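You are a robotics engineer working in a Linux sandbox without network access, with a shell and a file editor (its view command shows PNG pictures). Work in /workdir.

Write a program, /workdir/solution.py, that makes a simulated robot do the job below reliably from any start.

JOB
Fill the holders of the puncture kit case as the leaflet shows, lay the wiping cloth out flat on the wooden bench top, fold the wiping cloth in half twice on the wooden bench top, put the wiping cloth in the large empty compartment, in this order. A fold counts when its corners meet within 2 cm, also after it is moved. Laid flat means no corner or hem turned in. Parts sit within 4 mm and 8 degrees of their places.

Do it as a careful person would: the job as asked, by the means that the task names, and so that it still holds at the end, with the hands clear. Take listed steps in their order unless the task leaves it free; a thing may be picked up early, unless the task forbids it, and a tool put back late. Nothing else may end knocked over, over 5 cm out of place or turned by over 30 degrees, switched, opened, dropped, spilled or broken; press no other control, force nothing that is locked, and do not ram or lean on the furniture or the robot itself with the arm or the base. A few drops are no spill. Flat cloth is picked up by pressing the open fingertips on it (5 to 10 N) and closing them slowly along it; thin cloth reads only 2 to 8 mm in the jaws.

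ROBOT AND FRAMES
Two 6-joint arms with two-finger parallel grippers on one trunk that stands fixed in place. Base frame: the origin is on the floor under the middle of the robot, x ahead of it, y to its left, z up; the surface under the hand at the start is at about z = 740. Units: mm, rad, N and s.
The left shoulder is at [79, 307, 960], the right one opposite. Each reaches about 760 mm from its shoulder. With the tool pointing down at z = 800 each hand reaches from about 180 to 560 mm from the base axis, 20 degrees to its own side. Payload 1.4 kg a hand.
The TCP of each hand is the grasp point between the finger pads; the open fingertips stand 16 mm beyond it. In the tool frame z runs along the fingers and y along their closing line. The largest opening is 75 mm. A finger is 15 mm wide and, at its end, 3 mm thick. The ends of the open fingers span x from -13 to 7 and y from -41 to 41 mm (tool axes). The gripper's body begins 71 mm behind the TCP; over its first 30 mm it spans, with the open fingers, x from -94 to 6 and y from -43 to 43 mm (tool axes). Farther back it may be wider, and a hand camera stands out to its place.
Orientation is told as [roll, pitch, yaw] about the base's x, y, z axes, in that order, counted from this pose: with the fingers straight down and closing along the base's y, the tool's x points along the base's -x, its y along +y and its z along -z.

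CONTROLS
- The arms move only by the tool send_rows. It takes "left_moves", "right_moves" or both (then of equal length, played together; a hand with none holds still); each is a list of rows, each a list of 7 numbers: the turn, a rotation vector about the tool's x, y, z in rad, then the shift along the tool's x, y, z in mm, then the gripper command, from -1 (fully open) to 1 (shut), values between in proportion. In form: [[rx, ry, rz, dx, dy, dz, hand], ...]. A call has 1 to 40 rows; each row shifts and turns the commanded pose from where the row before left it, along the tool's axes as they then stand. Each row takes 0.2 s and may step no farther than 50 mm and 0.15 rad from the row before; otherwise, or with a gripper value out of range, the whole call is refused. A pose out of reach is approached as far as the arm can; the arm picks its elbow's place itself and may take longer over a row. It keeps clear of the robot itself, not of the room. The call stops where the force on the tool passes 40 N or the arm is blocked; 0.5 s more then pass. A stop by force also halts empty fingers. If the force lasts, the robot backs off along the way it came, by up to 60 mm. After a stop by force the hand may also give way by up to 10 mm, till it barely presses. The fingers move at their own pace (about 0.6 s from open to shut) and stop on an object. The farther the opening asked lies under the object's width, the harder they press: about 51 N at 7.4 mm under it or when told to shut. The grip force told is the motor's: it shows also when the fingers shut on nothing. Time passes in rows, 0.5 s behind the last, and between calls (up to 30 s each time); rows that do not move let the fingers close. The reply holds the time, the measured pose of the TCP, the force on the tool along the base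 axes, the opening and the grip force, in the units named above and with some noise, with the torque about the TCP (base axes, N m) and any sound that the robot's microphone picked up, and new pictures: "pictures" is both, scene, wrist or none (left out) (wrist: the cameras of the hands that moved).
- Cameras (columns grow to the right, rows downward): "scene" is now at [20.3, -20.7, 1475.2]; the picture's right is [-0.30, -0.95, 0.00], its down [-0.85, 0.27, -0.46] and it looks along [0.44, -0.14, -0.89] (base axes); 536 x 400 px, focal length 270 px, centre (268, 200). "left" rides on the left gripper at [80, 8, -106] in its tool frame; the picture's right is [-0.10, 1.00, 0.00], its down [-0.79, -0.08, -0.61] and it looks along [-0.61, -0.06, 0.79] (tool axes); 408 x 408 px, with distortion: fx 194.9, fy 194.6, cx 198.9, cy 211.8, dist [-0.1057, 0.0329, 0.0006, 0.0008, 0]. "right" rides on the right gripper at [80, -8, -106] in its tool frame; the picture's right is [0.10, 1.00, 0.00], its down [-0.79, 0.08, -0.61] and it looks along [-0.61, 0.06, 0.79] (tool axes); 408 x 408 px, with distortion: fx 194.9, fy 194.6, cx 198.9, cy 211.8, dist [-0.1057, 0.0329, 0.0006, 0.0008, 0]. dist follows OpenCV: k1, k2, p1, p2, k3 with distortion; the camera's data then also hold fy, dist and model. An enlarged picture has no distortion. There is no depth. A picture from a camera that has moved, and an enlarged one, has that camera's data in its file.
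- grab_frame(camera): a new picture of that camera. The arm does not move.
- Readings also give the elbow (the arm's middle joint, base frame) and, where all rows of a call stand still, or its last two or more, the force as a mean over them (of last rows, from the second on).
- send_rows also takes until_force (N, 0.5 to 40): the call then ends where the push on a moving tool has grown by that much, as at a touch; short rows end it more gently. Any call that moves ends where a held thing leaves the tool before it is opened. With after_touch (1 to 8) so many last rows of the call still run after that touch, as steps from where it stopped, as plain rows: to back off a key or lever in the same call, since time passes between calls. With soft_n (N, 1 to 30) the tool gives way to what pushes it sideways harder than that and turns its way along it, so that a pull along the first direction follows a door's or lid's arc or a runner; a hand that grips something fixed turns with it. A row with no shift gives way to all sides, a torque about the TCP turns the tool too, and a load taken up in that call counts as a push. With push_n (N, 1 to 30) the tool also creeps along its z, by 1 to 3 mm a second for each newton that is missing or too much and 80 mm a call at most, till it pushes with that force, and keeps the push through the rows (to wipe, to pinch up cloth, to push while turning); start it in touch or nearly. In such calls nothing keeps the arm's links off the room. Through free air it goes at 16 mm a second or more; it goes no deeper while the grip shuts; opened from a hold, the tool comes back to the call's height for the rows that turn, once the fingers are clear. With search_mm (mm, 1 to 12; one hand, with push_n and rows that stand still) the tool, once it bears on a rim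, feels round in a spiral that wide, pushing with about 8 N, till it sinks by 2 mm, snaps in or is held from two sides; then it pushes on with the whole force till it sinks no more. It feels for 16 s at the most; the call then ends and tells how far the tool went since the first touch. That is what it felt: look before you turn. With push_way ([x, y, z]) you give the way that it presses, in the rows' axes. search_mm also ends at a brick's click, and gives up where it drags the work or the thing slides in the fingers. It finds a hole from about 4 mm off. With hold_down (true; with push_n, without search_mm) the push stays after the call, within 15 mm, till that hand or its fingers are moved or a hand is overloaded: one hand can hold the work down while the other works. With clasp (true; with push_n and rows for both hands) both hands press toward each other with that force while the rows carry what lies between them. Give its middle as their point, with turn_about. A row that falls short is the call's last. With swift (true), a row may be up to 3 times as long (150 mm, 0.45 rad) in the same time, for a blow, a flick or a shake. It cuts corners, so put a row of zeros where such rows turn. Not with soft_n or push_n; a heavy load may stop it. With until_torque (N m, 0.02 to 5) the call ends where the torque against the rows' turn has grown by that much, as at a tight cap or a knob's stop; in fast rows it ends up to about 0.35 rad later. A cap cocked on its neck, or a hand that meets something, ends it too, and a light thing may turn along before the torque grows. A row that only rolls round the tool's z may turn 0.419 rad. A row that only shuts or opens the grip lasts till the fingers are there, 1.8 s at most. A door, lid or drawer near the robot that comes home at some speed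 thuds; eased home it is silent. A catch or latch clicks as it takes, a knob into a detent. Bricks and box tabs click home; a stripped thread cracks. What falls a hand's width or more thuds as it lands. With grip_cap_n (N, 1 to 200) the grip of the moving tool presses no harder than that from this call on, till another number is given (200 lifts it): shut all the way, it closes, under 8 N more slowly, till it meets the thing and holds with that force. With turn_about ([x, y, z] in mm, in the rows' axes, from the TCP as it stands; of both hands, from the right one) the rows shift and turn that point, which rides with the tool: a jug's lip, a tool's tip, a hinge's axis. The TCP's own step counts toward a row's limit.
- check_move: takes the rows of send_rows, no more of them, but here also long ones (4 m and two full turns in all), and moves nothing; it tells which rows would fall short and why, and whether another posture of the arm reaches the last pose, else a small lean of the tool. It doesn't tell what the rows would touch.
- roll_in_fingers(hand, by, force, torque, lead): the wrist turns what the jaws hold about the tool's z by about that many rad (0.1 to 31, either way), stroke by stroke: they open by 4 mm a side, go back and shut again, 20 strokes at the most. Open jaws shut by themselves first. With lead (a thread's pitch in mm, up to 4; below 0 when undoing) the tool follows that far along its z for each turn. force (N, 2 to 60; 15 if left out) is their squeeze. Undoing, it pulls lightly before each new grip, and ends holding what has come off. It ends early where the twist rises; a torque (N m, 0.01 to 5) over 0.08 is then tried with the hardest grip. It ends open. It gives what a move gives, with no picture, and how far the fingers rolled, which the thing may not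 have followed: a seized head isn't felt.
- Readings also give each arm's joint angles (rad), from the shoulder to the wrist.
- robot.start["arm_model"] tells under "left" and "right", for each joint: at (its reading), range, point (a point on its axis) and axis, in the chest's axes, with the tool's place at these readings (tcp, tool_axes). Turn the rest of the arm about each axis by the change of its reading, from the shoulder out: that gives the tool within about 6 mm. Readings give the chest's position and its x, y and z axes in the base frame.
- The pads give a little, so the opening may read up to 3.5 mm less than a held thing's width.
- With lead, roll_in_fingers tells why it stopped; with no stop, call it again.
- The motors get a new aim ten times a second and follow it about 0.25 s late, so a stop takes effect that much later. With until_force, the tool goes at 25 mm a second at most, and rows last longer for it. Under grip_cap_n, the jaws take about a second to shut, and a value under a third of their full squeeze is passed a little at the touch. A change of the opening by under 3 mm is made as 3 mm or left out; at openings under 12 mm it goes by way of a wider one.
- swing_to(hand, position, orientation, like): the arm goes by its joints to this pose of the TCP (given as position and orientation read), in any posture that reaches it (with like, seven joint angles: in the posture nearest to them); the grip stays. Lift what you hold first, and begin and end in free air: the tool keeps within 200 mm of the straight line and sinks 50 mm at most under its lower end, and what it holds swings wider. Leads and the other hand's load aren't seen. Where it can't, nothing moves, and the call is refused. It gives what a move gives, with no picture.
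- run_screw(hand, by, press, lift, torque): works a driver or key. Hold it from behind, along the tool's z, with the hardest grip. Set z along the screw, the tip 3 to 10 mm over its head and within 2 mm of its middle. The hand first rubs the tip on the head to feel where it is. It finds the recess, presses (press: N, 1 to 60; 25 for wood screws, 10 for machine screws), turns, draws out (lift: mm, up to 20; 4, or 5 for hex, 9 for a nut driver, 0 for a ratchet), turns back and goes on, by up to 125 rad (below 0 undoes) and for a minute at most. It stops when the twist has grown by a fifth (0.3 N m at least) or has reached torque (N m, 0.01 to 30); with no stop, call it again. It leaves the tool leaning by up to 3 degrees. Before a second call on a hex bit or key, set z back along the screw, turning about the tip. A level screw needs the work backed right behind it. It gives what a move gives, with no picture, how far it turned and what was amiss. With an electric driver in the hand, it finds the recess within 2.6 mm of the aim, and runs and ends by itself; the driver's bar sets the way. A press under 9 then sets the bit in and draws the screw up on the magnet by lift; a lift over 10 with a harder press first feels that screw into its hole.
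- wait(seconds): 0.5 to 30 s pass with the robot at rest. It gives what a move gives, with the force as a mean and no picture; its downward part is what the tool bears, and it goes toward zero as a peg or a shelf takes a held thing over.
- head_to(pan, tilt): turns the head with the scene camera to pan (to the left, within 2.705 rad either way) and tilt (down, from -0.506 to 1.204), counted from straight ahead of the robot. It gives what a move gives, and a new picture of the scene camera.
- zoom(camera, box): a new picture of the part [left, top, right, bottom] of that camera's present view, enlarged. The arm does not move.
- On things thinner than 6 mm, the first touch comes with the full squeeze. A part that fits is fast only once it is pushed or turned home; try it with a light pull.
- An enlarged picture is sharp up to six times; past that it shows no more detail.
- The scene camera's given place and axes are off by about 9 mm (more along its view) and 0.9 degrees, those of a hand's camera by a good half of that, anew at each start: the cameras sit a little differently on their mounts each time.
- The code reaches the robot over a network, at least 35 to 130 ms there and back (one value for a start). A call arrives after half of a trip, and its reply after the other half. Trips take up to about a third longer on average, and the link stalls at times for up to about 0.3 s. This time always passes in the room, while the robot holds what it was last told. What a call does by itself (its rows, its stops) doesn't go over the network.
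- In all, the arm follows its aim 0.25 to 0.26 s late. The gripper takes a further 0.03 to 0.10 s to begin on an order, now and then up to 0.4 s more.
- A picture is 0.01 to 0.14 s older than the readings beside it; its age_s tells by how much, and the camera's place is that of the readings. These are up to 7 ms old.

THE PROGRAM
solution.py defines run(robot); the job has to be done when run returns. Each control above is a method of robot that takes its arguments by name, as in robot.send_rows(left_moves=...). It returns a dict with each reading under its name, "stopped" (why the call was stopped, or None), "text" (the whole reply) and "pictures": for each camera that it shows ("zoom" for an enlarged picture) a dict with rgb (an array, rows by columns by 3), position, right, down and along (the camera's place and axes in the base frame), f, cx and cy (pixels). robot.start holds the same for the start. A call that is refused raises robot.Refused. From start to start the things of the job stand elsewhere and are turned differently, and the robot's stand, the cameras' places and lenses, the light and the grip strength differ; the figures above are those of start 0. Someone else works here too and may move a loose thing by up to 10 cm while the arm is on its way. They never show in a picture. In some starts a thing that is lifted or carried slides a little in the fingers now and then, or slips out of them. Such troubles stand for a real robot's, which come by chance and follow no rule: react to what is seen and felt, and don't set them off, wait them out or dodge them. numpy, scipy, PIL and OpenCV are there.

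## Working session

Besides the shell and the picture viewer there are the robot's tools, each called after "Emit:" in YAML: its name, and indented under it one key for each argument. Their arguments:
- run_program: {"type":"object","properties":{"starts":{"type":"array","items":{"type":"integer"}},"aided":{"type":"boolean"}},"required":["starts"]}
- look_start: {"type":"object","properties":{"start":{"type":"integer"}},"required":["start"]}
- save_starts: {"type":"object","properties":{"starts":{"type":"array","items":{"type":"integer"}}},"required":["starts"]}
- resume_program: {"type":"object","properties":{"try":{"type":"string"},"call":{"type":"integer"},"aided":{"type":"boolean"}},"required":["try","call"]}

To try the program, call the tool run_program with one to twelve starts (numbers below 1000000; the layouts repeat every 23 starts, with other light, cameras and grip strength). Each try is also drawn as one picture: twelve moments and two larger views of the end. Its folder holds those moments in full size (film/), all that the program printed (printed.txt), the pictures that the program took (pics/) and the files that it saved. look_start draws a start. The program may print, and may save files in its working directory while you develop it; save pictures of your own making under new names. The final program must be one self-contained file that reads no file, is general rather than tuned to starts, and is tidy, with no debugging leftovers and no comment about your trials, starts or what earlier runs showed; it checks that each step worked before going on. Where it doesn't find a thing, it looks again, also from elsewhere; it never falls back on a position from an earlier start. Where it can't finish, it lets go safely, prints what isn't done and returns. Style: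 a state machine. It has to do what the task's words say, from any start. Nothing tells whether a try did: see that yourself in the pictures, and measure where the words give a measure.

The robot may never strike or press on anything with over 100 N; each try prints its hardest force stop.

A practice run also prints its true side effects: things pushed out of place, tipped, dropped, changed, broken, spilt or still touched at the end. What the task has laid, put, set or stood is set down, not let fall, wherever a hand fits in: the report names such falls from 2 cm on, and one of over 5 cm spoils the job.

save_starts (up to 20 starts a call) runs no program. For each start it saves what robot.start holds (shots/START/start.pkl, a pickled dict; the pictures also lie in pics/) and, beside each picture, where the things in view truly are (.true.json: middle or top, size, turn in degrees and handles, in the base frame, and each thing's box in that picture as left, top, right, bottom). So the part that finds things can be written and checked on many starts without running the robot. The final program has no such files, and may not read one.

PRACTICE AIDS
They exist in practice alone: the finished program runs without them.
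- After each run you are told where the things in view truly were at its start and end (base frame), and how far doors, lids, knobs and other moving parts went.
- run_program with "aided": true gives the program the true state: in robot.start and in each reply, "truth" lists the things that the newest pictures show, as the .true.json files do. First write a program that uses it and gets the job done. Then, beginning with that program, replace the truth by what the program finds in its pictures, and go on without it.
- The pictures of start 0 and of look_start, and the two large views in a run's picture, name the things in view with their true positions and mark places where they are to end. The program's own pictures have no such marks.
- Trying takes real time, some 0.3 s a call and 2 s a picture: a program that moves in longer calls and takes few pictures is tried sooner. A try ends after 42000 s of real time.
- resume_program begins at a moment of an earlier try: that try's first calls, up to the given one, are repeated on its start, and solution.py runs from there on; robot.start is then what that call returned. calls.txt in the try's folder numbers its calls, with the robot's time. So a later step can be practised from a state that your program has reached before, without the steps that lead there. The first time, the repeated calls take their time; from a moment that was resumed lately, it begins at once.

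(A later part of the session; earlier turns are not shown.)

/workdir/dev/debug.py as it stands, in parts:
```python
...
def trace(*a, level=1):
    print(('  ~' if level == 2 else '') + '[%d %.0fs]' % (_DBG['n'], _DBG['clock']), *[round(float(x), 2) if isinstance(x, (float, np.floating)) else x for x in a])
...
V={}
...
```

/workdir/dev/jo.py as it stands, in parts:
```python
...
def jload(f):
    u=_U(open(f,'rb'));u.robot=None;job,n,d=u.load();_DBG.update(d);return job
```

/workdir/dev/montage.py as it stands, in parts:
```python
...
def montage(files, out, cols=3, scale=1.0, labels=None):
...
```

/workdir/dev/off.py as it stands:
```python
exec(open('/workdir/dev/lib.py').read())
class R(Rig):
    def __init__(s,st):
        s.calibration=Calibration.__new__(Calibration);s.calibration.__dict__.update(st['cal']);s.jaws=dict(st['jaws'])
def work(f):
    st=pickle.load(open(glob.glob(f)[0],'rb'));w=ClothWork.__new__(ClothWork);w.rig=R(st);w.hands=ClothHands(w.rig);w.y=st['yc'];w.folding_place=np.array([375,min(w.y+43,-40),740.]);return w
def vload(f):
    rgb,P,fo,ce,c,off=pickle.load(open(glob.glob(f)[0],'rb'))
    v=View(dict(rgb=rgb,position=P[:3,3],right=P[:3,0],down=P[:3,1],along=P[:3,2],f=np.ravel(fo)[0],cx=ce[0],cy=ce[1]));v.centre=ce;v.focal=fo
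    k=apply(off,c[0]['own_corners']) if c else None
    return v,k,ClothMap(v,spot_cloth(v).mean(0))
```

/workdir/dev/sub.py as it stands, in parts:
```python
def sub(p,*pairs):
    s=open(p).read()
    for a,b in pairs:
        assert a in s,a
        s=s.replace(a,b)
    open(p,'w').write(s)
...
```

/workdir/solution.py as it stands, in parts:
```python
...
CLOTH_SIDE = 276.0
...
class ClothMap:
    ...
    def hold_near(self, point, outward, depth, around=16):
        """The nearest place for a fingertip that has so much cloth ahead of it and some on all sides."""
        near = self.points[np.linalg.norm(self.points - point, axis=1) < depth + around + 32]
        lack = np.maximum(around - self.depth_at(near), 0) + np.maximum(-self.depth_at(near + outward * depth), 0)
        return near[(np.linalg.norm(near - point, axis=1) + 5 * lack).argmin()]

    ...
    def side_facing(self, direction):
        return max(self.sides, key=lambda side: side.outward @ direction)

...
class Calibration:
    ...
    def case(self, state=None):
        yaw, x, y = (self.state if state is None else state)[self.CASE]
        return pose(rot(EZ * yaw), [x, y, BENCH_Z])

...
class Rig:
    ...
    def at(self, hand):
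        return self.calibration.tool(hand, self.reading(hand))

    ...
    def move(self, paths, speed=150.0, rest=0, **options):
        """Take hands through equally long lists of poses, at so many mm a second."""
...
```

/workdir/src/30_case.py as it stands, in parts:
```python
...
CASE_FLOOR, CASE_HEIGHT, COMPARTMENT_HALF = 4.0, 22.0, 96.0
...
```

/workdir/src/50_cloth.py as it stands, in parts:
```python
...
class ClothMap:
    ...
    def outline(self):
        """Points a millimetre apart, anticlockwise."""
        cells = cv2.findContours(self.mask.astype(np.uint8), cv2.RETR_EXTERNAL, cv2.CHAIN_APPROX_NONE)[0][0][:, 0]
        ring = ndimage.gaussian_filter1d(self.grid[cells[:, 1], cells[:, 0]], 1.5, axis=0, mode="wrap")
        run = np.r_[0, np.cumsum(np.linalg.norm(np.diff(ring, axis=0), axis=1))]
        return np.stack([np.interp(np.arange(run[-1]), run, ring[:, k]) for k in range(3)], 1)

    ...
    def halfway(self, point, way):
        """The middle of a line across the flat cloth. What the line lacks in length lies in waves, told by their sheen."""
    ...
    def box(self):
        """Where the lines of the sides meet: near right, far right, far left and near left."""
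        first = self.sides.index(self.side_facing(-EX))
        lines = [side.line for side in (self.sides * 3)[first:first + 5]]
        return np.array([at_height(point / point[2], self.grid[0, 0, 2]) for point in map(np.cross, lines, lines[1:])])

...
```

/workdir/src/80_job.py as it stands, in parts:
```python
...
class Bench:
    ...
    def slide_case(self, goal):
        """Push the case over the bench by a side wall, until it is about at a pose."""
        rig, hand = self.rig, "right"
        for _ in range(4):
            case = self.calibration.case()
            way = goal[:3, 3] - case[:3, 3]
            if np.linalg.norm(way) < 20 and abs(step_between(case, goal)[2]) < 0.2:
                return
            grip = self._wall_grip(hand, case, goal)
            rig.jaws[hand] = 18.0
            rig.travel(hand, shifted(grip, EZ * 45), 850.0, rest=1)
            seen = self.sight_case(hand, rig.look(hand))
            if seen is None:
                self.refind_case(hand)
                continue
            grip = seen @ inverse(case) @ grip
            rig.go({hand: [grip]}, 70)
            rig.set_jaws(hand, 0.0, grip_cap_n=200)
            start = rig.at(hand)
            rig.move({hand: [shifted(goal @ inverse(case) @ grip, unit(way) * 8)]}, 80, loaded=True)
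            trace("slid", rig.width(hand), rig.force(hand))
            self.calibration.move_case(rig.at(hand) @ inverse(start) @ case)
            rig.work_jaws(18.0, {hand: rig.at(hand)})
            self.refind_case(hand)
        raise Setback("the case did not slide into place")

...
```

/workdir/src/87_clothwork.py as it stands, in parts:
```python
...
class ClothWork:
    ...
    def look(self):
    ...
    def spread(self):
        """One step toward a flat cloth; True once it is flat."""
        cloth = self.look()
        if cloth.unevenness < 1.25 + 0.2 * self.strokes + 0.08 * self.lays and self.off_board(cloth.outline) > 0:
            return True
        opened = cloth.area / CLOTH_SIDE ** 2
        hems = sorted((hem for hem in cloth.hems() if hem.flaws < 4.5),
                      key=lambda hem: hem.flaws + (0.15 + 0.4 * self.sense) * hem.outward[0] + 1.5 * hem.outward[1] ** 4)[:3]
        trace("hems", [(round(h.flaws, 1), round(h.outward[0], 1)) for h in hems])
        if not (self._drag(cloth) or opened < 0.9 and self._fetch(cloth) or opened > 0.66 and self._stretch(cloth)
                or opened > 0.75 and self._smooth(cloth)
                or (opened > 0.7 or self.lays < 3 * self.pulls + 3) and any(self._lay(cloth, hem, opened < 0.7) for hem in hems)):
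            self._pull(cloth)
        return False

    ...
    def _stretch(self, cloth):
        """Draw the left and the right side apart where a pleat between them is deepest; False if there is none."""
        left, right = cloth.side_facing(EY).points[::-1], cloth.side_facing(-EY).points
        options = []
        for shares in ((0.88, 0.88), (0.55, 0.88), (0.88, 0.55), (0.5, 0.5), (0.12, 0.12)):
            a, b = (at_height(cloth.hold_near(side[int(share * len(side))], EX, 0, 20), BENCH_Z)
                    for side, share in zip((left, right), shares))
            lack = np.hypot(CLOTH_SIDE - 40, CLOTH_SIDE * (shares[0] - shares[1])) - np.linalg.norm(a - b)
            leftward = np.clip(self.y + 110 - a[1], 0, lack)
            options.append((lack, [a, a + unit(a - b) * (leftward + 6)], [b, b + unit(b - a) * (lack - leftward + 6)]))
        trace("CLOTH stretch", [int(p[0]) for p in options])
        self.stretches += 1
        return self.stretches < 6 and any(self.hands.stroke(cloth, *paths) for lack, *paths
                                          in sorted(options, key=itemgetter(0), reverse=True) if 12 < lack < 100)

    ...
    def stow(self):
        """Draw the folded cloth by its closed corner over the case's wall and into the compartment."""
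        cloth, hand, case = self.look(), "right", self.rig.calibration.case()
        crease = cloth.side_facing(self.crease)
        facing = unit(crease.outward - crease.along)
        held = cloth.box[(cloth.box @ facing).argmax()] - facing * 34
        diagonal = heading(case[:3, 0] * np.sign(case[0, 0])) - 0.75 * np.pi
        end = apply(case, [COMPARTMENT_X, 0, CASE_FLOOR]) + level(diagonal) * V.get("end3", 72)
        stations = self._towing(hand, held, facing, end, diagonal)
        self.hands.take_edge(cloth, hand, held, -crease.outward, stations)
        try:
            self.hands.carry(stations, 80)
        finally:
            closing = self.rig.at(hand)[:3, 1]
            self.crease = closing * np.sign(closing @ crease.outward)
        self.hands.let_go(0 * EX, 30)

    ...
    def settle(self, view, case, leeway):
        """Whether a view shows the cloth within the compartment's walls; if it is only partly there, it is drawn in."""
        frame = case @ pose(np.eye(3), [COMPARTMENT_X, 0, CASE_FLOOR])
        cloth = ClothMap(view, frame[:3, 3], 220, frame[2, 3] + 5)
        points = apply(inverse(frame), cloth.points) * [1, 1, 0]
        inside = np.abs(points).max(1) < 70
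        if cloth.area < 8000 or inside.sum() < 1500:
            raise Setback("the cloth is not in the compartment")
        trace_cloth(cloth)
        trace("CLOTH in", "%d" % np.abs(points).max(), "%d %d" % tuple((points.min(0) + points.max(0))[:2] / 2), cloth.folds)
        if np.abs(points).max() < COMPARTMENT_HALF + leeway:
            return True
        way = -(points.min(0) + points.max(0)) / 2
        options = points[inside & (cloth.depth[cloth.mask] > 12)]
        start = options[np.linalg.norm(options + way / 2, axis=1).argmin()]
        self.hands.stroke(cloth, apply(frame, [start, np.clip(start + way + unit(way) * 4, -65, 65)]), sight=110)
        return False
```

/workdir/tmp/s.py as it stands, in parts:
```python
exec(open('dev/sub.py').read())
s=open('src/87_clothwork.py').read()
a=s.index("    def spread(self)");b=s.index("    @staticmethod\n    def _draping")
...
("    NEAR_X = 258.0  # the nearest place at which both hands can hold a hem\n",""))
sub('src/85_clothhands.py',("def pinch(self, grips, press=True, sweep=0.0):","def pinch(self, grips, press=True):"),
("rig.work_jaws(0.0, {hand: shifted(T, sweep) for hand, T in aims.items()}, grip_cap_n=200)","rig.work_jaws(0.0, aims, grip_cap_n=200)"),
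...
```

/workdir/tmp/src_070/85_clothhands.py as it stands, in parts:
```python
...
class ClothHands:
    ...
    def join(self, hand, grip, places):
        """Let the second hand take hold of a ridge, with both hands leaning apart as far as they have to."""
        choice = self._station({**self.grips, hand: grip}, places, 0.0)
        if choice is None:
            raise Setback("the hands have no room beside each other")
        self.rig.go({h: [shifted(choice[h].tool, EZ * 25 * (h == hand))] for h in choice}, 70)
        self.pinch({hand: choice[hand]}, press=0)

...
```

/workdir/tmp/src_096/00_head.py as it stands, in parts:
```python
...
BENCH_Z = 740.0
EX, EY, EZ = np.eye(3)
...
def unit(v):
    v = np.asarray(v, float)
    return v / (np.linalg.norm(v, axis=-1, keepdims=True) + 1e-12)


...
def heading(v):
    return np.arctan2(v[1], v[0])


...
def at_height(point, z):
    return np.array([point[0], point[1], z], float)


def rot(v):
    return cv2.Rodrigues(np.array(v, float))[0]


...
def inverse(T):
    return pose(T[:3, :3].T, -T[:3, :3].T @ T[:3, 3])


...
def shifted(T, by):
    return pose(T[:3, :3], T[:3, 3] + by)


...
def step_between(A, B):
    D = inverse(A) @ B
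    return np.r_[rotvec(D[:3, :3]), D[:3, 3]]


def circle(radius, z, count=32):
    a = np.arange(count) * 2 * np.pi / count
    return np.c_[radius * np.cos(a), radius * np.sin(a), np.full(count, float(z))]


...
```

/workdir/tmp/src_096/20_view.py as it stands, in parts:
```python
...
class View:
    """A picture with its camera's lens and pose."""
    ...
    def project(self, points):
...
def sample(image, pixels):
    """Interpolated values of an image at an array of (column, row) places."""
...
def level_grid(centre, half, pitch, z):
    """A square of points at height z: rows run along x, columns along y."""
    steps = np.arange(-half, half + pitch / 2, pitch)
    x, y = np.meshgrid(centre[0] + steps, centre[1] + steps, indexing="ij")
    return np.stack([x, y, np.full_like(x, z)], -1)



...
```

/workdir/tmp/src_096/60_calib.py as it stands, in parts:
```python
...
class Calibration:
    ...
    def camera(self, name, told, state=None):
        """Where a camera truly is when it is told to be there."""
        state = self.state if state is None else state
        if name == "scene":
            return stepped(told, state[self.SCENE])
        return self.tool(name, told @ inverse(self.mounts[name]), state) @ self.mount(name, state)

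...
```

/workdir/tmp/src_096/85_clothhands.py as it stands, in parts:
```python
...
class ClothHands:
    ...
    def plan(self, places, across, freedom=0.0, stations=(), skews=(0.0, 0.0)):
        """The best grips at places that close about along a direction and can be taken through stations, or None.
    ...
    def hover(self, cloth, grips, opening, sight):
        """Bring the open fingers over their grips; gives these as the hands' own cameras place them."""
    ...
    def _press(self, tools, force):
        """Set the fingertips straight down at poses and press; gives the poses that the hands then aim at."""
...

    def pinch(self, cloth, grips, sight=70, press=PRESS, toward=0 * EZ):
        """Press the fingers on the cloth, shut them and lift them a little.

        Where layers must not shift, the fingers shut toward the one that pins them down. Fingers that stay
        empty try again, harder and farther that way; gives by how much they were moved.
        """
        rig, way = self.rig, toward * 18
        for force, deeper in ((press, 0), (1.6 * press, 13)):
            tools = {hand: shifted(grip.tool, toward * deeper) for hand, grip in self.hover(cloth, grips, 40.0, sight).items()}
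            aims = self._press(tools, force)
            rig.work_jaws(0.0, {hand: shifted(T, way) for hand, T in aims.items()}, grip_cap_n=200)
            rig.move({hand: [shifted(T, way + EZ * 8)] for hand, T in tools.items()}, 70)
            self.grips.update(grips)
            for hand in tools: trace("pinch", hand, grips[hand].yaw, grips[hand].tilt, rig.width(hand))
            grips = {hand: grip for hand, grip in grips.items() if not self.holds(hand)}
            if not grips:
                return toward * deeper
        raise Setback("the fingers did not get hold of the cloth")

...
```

View /workdir/tmp/m.png

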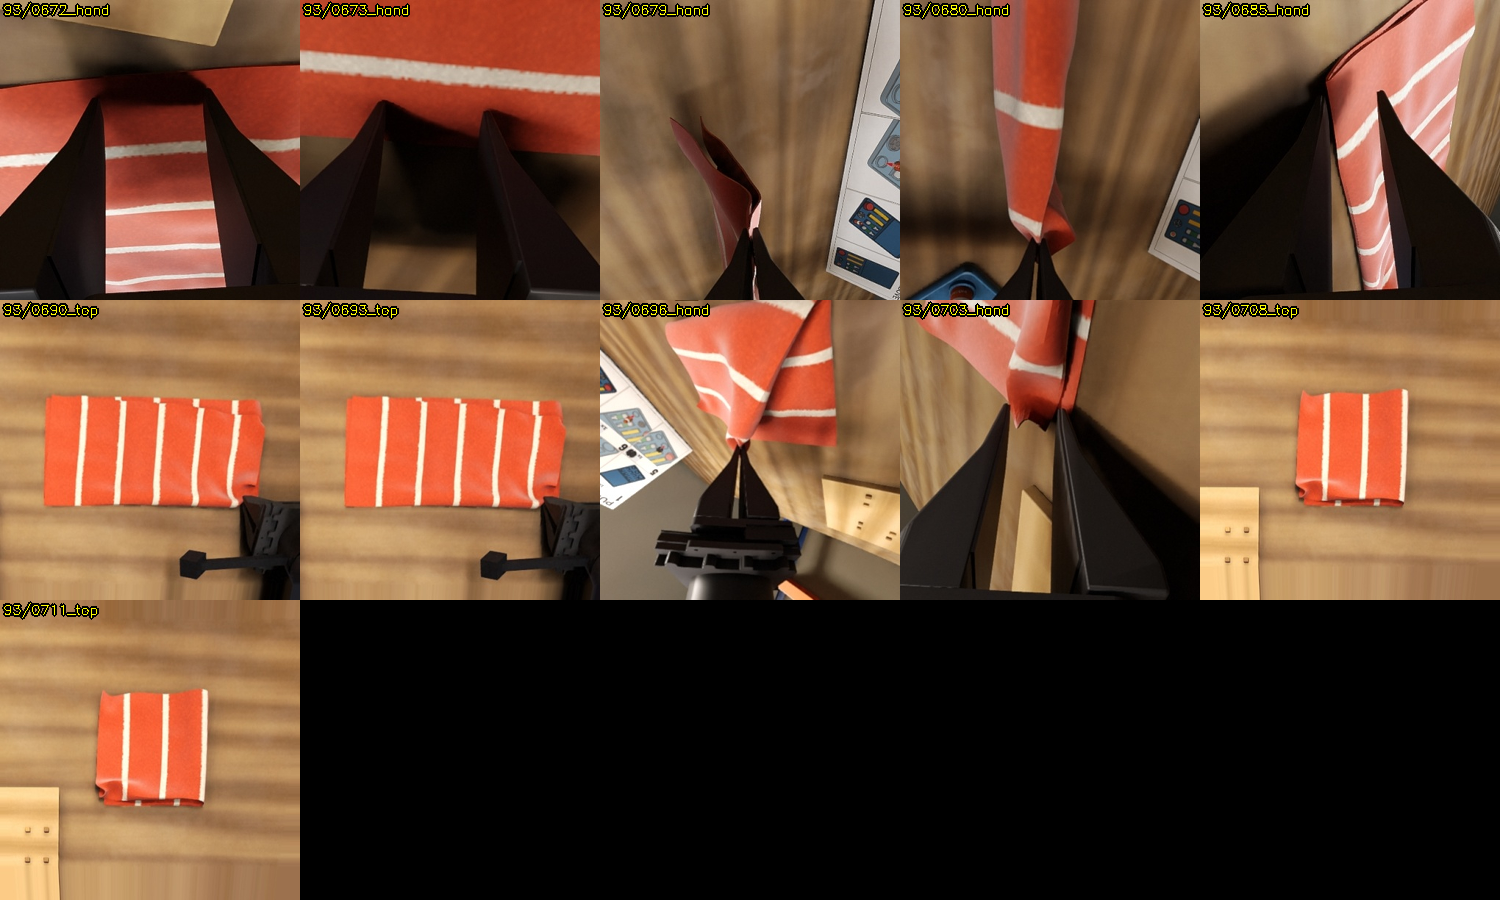

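```bash
cd /workdir && cat > dev/p1f.py <<'E'
# fold-1 pinch readings
import sys,re,numpy as np
def arr(s): return np.array(s.split(),float)
for d in sys.argv[1:]:
    t=open(d+'/printed.txt').read()
    if 'STATE fold_once' not in t: continue
    t=t.split('STATE fold_once')[1].split('STATE fold_twice')[0]
    sh=re.findall(r'shift_in \[(.*?)\]',t)
    lr=re.findall(r"lag right \[(.*?)\] \[(.*?)\] \[(.*?)\]",t)
    i=[k for k,l in enumerate(lr) if 'grip' in l[2]]
    if not i: continue
    i=i[0];p=re.findall(r'pinch right (.*)',t);pr=re.findall(r'pairs (.*)',t)
    print(d[5:].ljust(13),np.round(arr(sh[0])[:2]),np.round(arr(sh[1]),1),np.round(arr(lr[i-1][0])[[0,3,4,5]],1),np.round(arr(lr[i][0])[[0,3,4,5]],1),p[0],pr[:1])
E
python3 dev/p1f.py runs/092* runs/097* runs/100*; grep -n "def pressing" -A14 src/10_arm.py
```

```text
092_start46   [-2.  4.] [ 0.4  0.9  0.4 -1.8] [ -2.4  -2.8  11.5 -18.5] [ -2.5  -2.6  11.6 -18.5] -1.22 0.0 2.1 ['-2 -5 -2|-14 -2 -6']
092_start47   [-1.  2.] [ 3.6  3.5  0.5 -0.5] [ -4.1  -1.3  15.1 -21.7] [ -2.9   0.4   9.6 -21.2] -1.15 0.0 2.0 ['-21 -4 -8|-13 1 -2']
092_start49   [-1.  2.] [-3.7  2.   0.5 -3.8] [ -3.8   5.4  14.3 -21.6] [ -3.2   5.4  13.  -21.5] -1.09 -0.08 2.0 ['-21 -2 -6|-10 -3 -2']
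092_start50   [-0.  2.] [-0.1  2.6  0.5 -2.9] [ -3.6   8.1  16.6 -20.5] [ -3.4   8.6  15.1 -20.2] -1.26 -0.08 2.6 ['-22 -6 0|-20 -4 -5']
092_start53   [-2.  2.] [ 0.4  2.4  0.5 -1.9] [ -3.3   3.2  15.5 -18.6] [ -3.3   3.8  14.5 -18.3] -1.26 0.0 2.2 ['-18 -10 -1|-19 -5 -1']
092_start54   [-1.  3.] [ 2.4 -3.2  0.1 -1.8] [  3.3  -3.3 -14.  -15.5] [  2.7  -3.3 -11.5 -15.2] 1.73 0.16 1.9 ['-3 -16 -3|-16 -16 -12']
092_start58   [-1.  2.] [-0.1  1.4  0.6 -1.7] [ -3.4   1.2  14.4 -18.6] [ -3.    1.9  12.6 -18.4] -1.16 0.0 2.6 ['-16 -11 -8|-19 -1 -5']
092_start61   [-1.  2.] [ 0.2  1.2  0.5 -1.7] [ -3.3   4.9  14.6 -21.6] [ -3.1   5.6  12.6 -21.2] -1.22 -0.08 2.5 ['-11 -10 -7|-22 -1 -2']
092_start62   [0. 2.] [-0.1  0.9  0.4 -2.2] [ -3.6   5.2  15.5 -19.8] [ -3.3   5.   14.2 -19.6] -1.32 0.0 2.4 ['-7 -11 0|-14 -8 -2']
092_start66   [-2.  5.] [ 0.8  0.7  0.4 -2. ] [ -2.9  -2.5  14.2 -19.2] [ -2.7  -2.2  12.5 -19.3] -1.21 0.0 2.1 ['-20 -2 -4|-11 1 -5']
097_start70   [0. 1.] [ 1.2  2.1  0.2 -0.5] [ -3.5   2.3  14.3 -17.6] [ -3.1   2.9  12.1 -17.5] -1.3 0.0 2.1 ['-7 -6 -7|-16 -3 -4']
097_start71   [-3.  2.] [-5.  -1.3  0.8 -2.2] [ -3.3  -2.1  13.8 -17.4] [ -2.4  -0.3   9.9 -17. ] -1.1 0.0 2.0 ['-13 -1 -6|-17 -2 -1']
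097_start74   [-1.  2.] [ 0.8  0.4  0.5 -1.6] [ -3.    0.6  14.5 -14.9] [ -2.9   1.5  13.3 -14.6] -1.42 0.0 2.0 ['-5 -12 -3|-42 -14 -4']
097_start75   [-2.  2.] [ 2.1  1.   0.2 -1.1] [ -3.4  -2.1  12.  -22.1] [ -3.6   0.1  12.6 -24. ] -1.26 0.0 2.0 ['-9 -8 -5|-25 -11 -4']
097_start78   [-1.  4.] [ 0.6  0.3  0.3 -1.6] [ -3.2  -2.1  13.9 -16.2] [ -2.8  -1.1  11.9 -17.9] -1.43 0.0 2.2 ['-10 -6 -1|-25 -9 -7']
097_start79   [-1.  2.] [ 0.4  2.2  0.2 -1.3] [ -3.3  -1.8  13.1 -17. ] [ -2.7  -0.6  10.6 -16.8] -1.33 0.0 2.0 ['-19 -8 -6|-34 0 -4']
097_start80   [-2.  1.] [ 4.6  1.1  0.2 -2.3] [ -3.8   7.   19.2 -19.8] [ -2.8   8.   15.1 -19.5] -1.25 -0.16 2.0 ['1 -6 -4|-12 0 0']
097_start82   [-2.  2.] [ 1.3 -1.   0.2 -2.4] [ -3.2   2.8  14.6 -14. ] [ -2.8   3.4  12.9 -13.8] -1.3 -0.08 2.0 ['-5 -11 -2|-18 -7 0']
097_start83   [4. 1.] [-1.6  2.6  0.1  1.7] [ -2.6   9.7  13.  -10.9] [ -2.   10.3   9.3 -10.8] -1.67 0.0 2.0 ['-4 -10 -4|-9 -1 -1']
097_start88   [-1.  3.] [-2.6  0.3  0.6 -2.2] [ -3.    1.4  14.1 -15.2] [ -2.6   1.9  11.8 -14.7] -1.37 0.0 2.5 ['-5 -14 -6|-23 -4 -4']
097_start89   [-2.  4.] [-0.2 -0.6  0.3 -2. ] [ -2.9  -0.1  13.5 -13.2] [ -2.6   0.1  12.5 -13.2] -1.48 0.0 2.1 ['-16 -8 -3|-15 -3 -4']
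097_start90   [-2.  3.] [-0.3  0.3  0.4 -2.1] [ -3.1  -1.9  13.8 -16.5] [ -2.7  -1.3  11.6 -16.6] -1.3 0.0 2.1 ['-3 -12 -7|-12 -4 -5']
100_start101  [-1.  5.] [ 0.6  1.8  0.3 -1.5] [ -3.   -3.9  12.2 -19.9] [ -3.   -1.6  12.8 -22.3] -1.22 0.0 2.1 ['-7 -1 -2|-45 -2 -2']
100_start103  [-0.  3.] [ 5.   0.1  0.2 -1.8] [ -3.8   8.   18.7 -21.8] [ -4.   10.8  19.6 -25.6] -1.31 -0.16 2.2 ['-5 -5 -3|-9 -3 -2']
100_start106  [1. 2.] [ 0.   1.4  0.1 -1. ] [ -3.2   9.9  14.4 -19.7] [ -3.   10.   13.  -19.8] -1.3 -0.16 2.2 ['-13 -7 -8|-21 0 -2']
100_start109  [-0.  2.] [-1.1  0.8  0.4 -2.2] [ -3.    3.5  13.6 -15.2] [ -3.1   3.7  13.8 -17.2] -1.45 0.0 2.2 ['-15 -7 -9|-37 -9 -6']
100_start110  [-1. -0.] [ 0.2 -0.9  0.4 -0.3] [ -2.6  -1.2  11.5 -14.5] [ -3.2   1.9  12.6 -16.7] -1.55 0.0 2.0 ['9 33 6|-13 -23 1']
100_start111  [-0.  2.] [-1.2  2.1  0.3 -2.6] [ -3.2  -1.4  15.  -17.2] [ -3.   -1.4  14.3 -17.3] -1.29 0.0 2.8 ['-5 -12 -7|-27 -8 -5']
100_start112  [-2.  5.] [ 0.4  1.5  0.5 -2.3] [ -3.1  -3.8  13.3 -17.8] [ -2.7  -3.3  12.3 -17.7] -1.28 0.0 2.2 ['-19 -5 -3|-15 -1 -4']
100_start113  [-2.  3.] [ 0.5  0.2  0.4 -1.3] [ -3.1  -1.8  14.6 -16.7] [ -2.8  -1.1  12.4 -16.4] -1.33 0.0 2.2 ['-4 -12 -5|-14 -2 -4']
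100_start114  [-0.  2.] [-0.4  2.   0.3 -2.4] [ -3.6   8.4  16.8 -20.7] [ -3.4   9.3  15.6 -20.7] -1.28 -0.08 2.0 ['-15 -13 -2|-15 -7 -2']
100_start93   [-1.  2.] [ 6.2  4.2  0.4 -0.6] [ -4.2   2.1  17.  -20.2] [ -3.4   3.4  11.7 -19.8] -1.27 0.0 1.8 ['-18 -8 -28|-21 4 -2']
100_start94   [-0.  2.] [-2.  -0.1  0.8 -1.2] [ -3.    3.   13.2 -15. ] [ -3.    5.   12.6 -17. ] -1.25 -0.08 2.1 ['-18 -7 -7|-14 -4 -2']
100_start97   [-1.  2.] [ 1.2  2.   0.  -1.5] [ -3.2   0.   13.3 -14.8] [ -2.9   0.1  11.9 -14.9] -1.4 0.0 2.2 ['-4 -12 -2|-42 -12 -5']
100:def pressing(hand, T, force, aside=0.0):
101-    """The pose to aim at so that the soft arm, held up at T, presses down with that force, and aside with another."""
102-    q = joints(hand, T)
103-    frames = link_frames(hand, q)
104-    torques = [f[:3, :3] @ axis @ np.cross(apply(T, TIPS) - f[:3, 3], aside - EZ * force)
105-               for f, axis in zip(frames, JOINT_AXES)]
106-    return link_frames(hand, q + torques / JOINT_STIFFNESS)[-1] @ inverse(frames[-1]) @ T
107-
108-
109-def bearing(hand, point):
110-    return heading(np.asarray(point)[:2] - ARM_BASE[hand][:2])
111-
112-
113-def tool_pose(point, yaw, tilt=0.0, toward=None):
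114-    """Fingers down and turned by yaw, then tilted so that they point toward a heading."""
```

```bash
cd /workdir && cat dev/jo.py; ls runs/100_start93/pics | tail -50 | tr '\n' ' '; grep -n "^66[5-8]\|^ *66[5-8]" runs/100_start93/calls.txt | cut -c1-200; cat runs/100_start93/pics/$(ls runs/100_start93/pics | grep right.json | tail -1)
```

```text
exec(open('dev/off.py').read())
def jload(f):
    u=_U(open(f,'rb'));u.robot=None;job,n,d=u.load();_DBG.update(d);return job
746_zoom.json 746_zoom.png 749_scene.json 749_scene.png 750_scene.json 750_scene.png 751_zoom.json 751_zoom.png 752_scene.json 752_scene.png 753_scene.json 753_scene.png 754_zoom.json 754_zoom.png 757_right.json 757_right.png 761_zoom.json 761_zoom.png 768_zoom.json 768_zoom.png 771_right.json 771_right.png 773_right.json 773_right.png 779_right.json 779_right.png 781_right.json 781_right.png 788_right.json 788_right.png 790_zoom.json 790_zoom.png 791_scene.json 791_scene.png 792_scene.json 792_scene.png 793_zoom.json 793_zoom.png 794_zoom.json 794_zoom.png 795_zoom.json 795_zoom.png 796_scene.json 796_scene.png 797_scene.json 797_scene.png 798_zoom.json 798_zoom.png 799_scene.json 799_scene.png 665:665 1007.0 s send_rows
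666:666 1007.1 s grab_frame
667:667 1007.2 s grab_frame
668:668 1008.2 s send_rows
{"position": [297.6, -202.6, 1047.3], "right": [-0.6185, 0.7856, -0.0134], "down": [0.6545, 0.5246, 0.5444], "along": [0.4347, 0.328, -0.8387], "f": 194.9, "cx": 198.9, "cy": 211.8, "fy": 194.6, "dist": [-0.1057, 0.0329, 0.0006, 0.0008, 0], "model": "radial", "age_s": 0.044}
```

```bash
cd /workdir && cat >> dev/jo.py <<'E'
import json
def picview(job,f,cam):
    p=json.load(open(f[:-4]+'.json'));p['rgb']=cv2.imread(f)[...,::-1].copy()
    for k in ('position','right','down','along'): p[k]=np.array(p[k])
    v=View(p);v.pose=job.rig.calibration.camera(cam,v.told);return v
def after(d,pat,n): return sorted((int(f.split('/')[-1].split('_')[0]),f) for f in glob.glob(d+'/'+pat) if int(f.split('/')[-1].split('_')[0])>=n)
E
cat > tmp/c4.py <<'E'
exec(open('/workdir/dev/jo.py').read())
ims=[];L=[]
for d in sys.argv[1:]:
    n,f=after(d,'*_jfold_once.pkl',0)[0];job=jload(f)
    v,k,m=vload(after(d,'*_v.pkl',n)[0][1])
    hv=picview(job,after(d,'pics/*_right.png',n)[0][1],'right')
    right,left=m.box.reshape(2,2,3).mean(1);al=unit(left-right);p=m.halfway(right+al*15,np.cross(EZ,al))
    g=level_grid(np.round(p[:2]),195,1.0,742);im=bgr(sample(hv.rgb,hv.project(g))).copy()
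    for q in m.outline[::4]:
        q=q-g[0,0];cv2.circle(im,(int(q[1]),int(q[0])),0,(255,255,0),1)
    cv2.circle(im,(195,195),3,(0,255,0),1)
    print(d,np.round((p-right)@np.cross(EZ,al),1))
    ims.append(im[::-1,::-1][:,:260].copy());L.append(d[14:])
montage(ims,'/workdir/tmp/m.png',6,1,L)
E
python3 tmp/c4.py runs/100_start{93,103,94,106,112,111} runs/097_start{70,80,71,83,89,88}
```

```text
runs/100_start93 -3.0
runs/100_start103 -2.0
runs/100_start94 -5.0
runs/100_start106 -1.0
runs/100_start112 0.0
runs/100_start111 -2.0
runs/097_start70 -4.0
runs/097_start80 -3.0
runs/097_start71 -2.0
runs/097_start83 -1.0
runs/097_start89 0.0
runs/097_start88 -2.0
```

View /workdir/tmp/m.png

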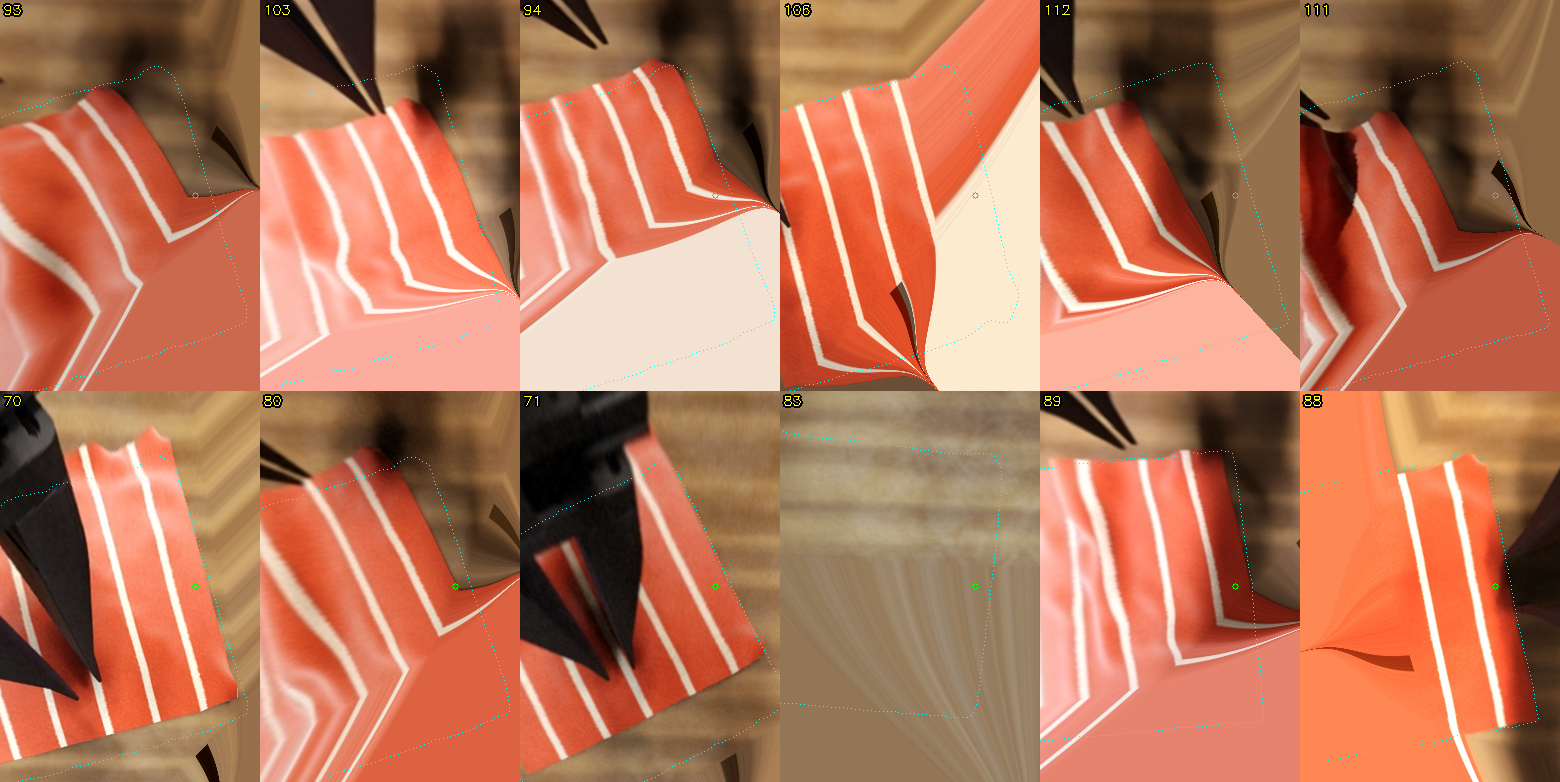

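```bash
cd /workdir && cat >> dev/jo.py <<'E'
def callpics(d):
    c=[int(l.split()[0]) for l in open(d+'/calls.txt') if l.split()[-1] in('grab_frame','zoom','head_to')]
    p=[f for _,f in after(d,'pics/*.png',1)]
    return list(zip(c,p)),len(c)-len(p)
E
sed -i "s#after(d,'pics/\*_right.png',n)\[0\]\[1\]#[f for c,f in callpics(d)[0] if c>n and 'right' in f][0]#; s#print(d,#print(d,callpics(d)[1],#" tmp/c4.py; rm tmp/m.png
python3 tmp/c4.py runs/100_start{93,103,94,106,112,111} runs/097_start{70,80,71,83,89,88} | tr '\n' ' '
```

```text
runs/100_start93 0 -3.0 runs/100_start103 0 -2.0 runs/100_start94 0 -5.0 runs/100_start106 0 -1.0 runs/100_start112 0 0.0 runs/100_start111 0 -2.0 runs/097_start70 0 -4.0 runs/097_start80 0 -3.0 runs/097_start71 0 -2.0 runs/097_start83 0 -1.0 runs/097_start89 0 0.0 runs/097_start88 0 -2.0 
```

View /workdir/tmp/m.png

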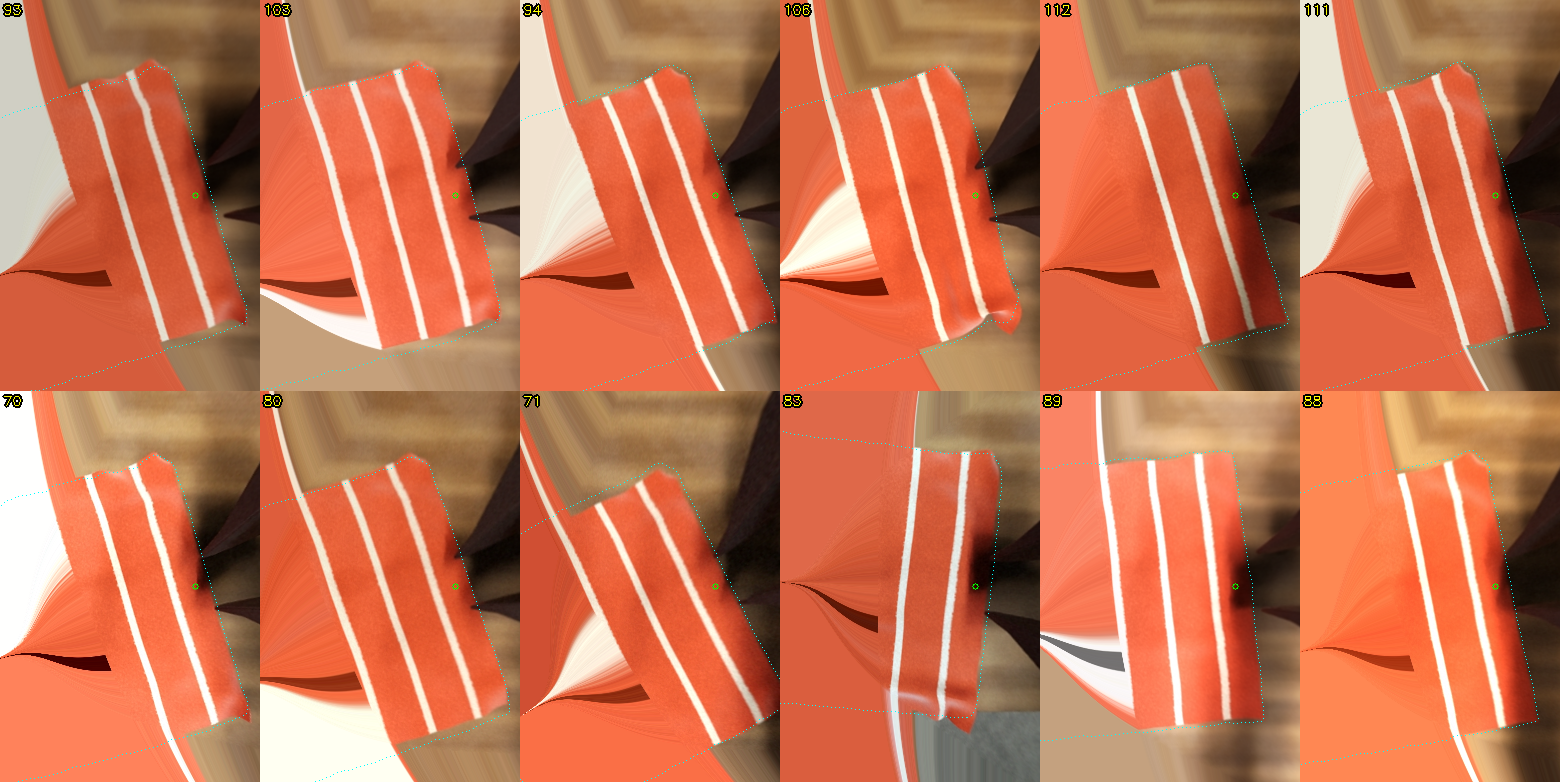

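```bash
cd /workdir && cp -r src tmp/src_100 && grep -n "COMPARTMENT\|CASE_FLOOR =\|CASE_RIM =" src/30_case.py src/00_head.py | head -5; cat > tmp/ed.py <<'E'
exec(open('/workdir/dev/sub.py').read())
sub('src/80_job.py',("""            start = rig.at(hand)
            rig.move({hand: [shifted(goal @ inverse(case) @ grip, unit(way) * 8)]}, 80, loaded=True)
""","""            start, end = rig.at(hand), goal @ inverse(case) @ grip
            rig.move({hand: [end]}, 80, loaded=True)
            trailing = end[:3, 3] - rig.at(hand)[:3, 3]
            rig.move({hand: [shifted(end, np.clip(trailing, -45, 45) * [1, 1, 0])]}, 80, loaded=True)
"""),("""            way = goal[:3, 3] - case[:3, 3]
            if np.linalg.norm(way) < 20 and abs(step_between(case, goal)[2]) < 0.2:
""","""            step = step_between(case, goal)
            trace("slide step", step)
            if np.linalg.norm(step[3:]) < 20 and abs(step[2]) < 0.2:
"""))
sub('src/87_clothwork.py',("opened > 0.66 and self._stretch","opened > 0.5 and self._stretch"),
("""        for shares in ((0.88, 0.88), (0.55, 0.88), (0.88, 0.55), (0.5, 0.5), (0.12, 0.12)):
            a, b = (at_height(cloth.hold_near(side[int(share * len(side))], EX, 0, 20), BENCH_Z)
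                    for side, share in zip((left, right), shares))
            lack = np.hypot(CLOTH_SIDE - 40, CLOTH_SIDE""","""        for *shares, inset in ((0.88, 0.88, 20), (0.55, 0.88, 20), (0.88, 0.55, 20), (0.5, 0.5, 20), (0, 0, 10)):
            a, b = (at_height(cloth.hold_near(side[int(share * len(side))], EX, 0, inset), BENCH_Z)
                    for side, share in zip((left, right), shares))
            lack = np.hypot(CLOTH_SIDE - 2 * inset, CLOTH_SIDE"""),
("if 12 < lack < 100)","if 12 < lack < 150)"),
("""        crease = cloth.side_facing(self.crease)
""","""        crease = cloth.side_facing(self.crease)
        if V.get("iron"):
            self.hands.pat(cloth, hand, crease)
            cloth = self.look()
            crease = cloth.side_facing(self.crease)
"""),
("""        if np.abs(points).max() < COMPARTMENT_HALF + leeway:
""","""        if V.get("pat") and leeway == 1:
            self.hands.pat(cloth, "right", cloth.side_facing(self.crease), CASE_FLOOR)
            return False
        if np.abs(points).max() < COMPARTMENT_HALF + leeway:
"""))
sub('src/85_clothhands.py',("""    def pinch(self,""",'''    def pat(self, cloth, hand, crease, floor=0):
        """Press a crease flat with the spread fingertips."""
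        place = at_height(crease.middle + crease.along * 15 - crease.outward * 7, BENCH_Z + floor)
        tool = self.hover(cloth, self.plan({hand: place}, crease.along), 70.0, 150)[hand].tool
        self._press({hand: tool}, 6.0)
        self.rig.move({hand: [shifted(self.rig.at(hand), EZ * rise) for rise in (3, 25)]}, 70)

    def pinch(self,'''))
E
python3 tmp/ed.py && cat > dev/g.py <<'E'
# corner offsets of the top layers (1, 2) against the bottom ones, in the packet's frame: at each look from the stow on
exec(open('dev/off.py').read())
import re
def rel(f):
    rgb,P,fo,ce,c,off=pickle.load(open(f,'rb'))
    if not c: return None
    k=np.array(c[0]['own_corners'],float);m=np.array(c[0]['centre'],float)
    return k,m
for d in sorted(sys.argv[1:],key=lambda d:int(d.split('start')[1])%23):
    st=sorted(glob.glob(d+'/*_jstow.pkl'))
    if not st: continue
    n=int(st[0].split('/')[-1][:4]);s=int(d.split('start')[1])
    fs=[f for f in sorted(glob.glob(d+'/*_v.pkl')) if int(f.split('/')[-1][:4])>=n]
    out=[];last=None
    for k,m in [r for r in map(rel,fs) if r is not None]:
        b=(k[0]+k[3])/2;yaw=heading(b-m)-np.pi/4;q=(k-at_height(b,k[:,2].min()))@rot(EZ*yaw)
        if last is None or np.abs(q-last).max()>1.2: out.append('%2d:'%np.linalg.norm(k[:,None]-k,axis=-1).max().round()+'|'.join('%d %d %d'%tuple(p) for p in np.round(q[1:3])))
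        last=q
    w=re.findall(r'pinch right \S+ \S+ (\S+)',open(d+'/printed.txt').read())
    print('%d L%d'%(s,s%23),' > '.join(out[:5]),'w'+w[-1])
E
dev/j.sh "pics=1,nofill=1,iron=1,pat=1,stop='restore'" && python3 -c "import ast;ast.parse(open('solution.py').read())"; grep -n "stop" dev/debug.py | head -3
```

```text
src/30_case.py:6:CASE_FLOOR, CASE_HEIGHT, COMPARTMENT_HALF = 4.0, 22.0, 96.0
src/30_case.py:7:DIVIDER_X, SLOT_X, RING_X, COMPARTMENT_X = -2.0, -66.3, -158.1, 95.5
src/30_case.py:50:CASE_RIM = np.linspace(rectangle(CASE_HALF - 3), np.roll(rectangle(CASE_HALF - 3), 1, 0), 90).reshape(-1, 3)
30:            if odd and k not in ('check_move', 'zoom', 'grab_frame', 'head_to'): trace('NOTE', k, odd.get('stopped', odd))
91:    if n==V.get('stop'):
```

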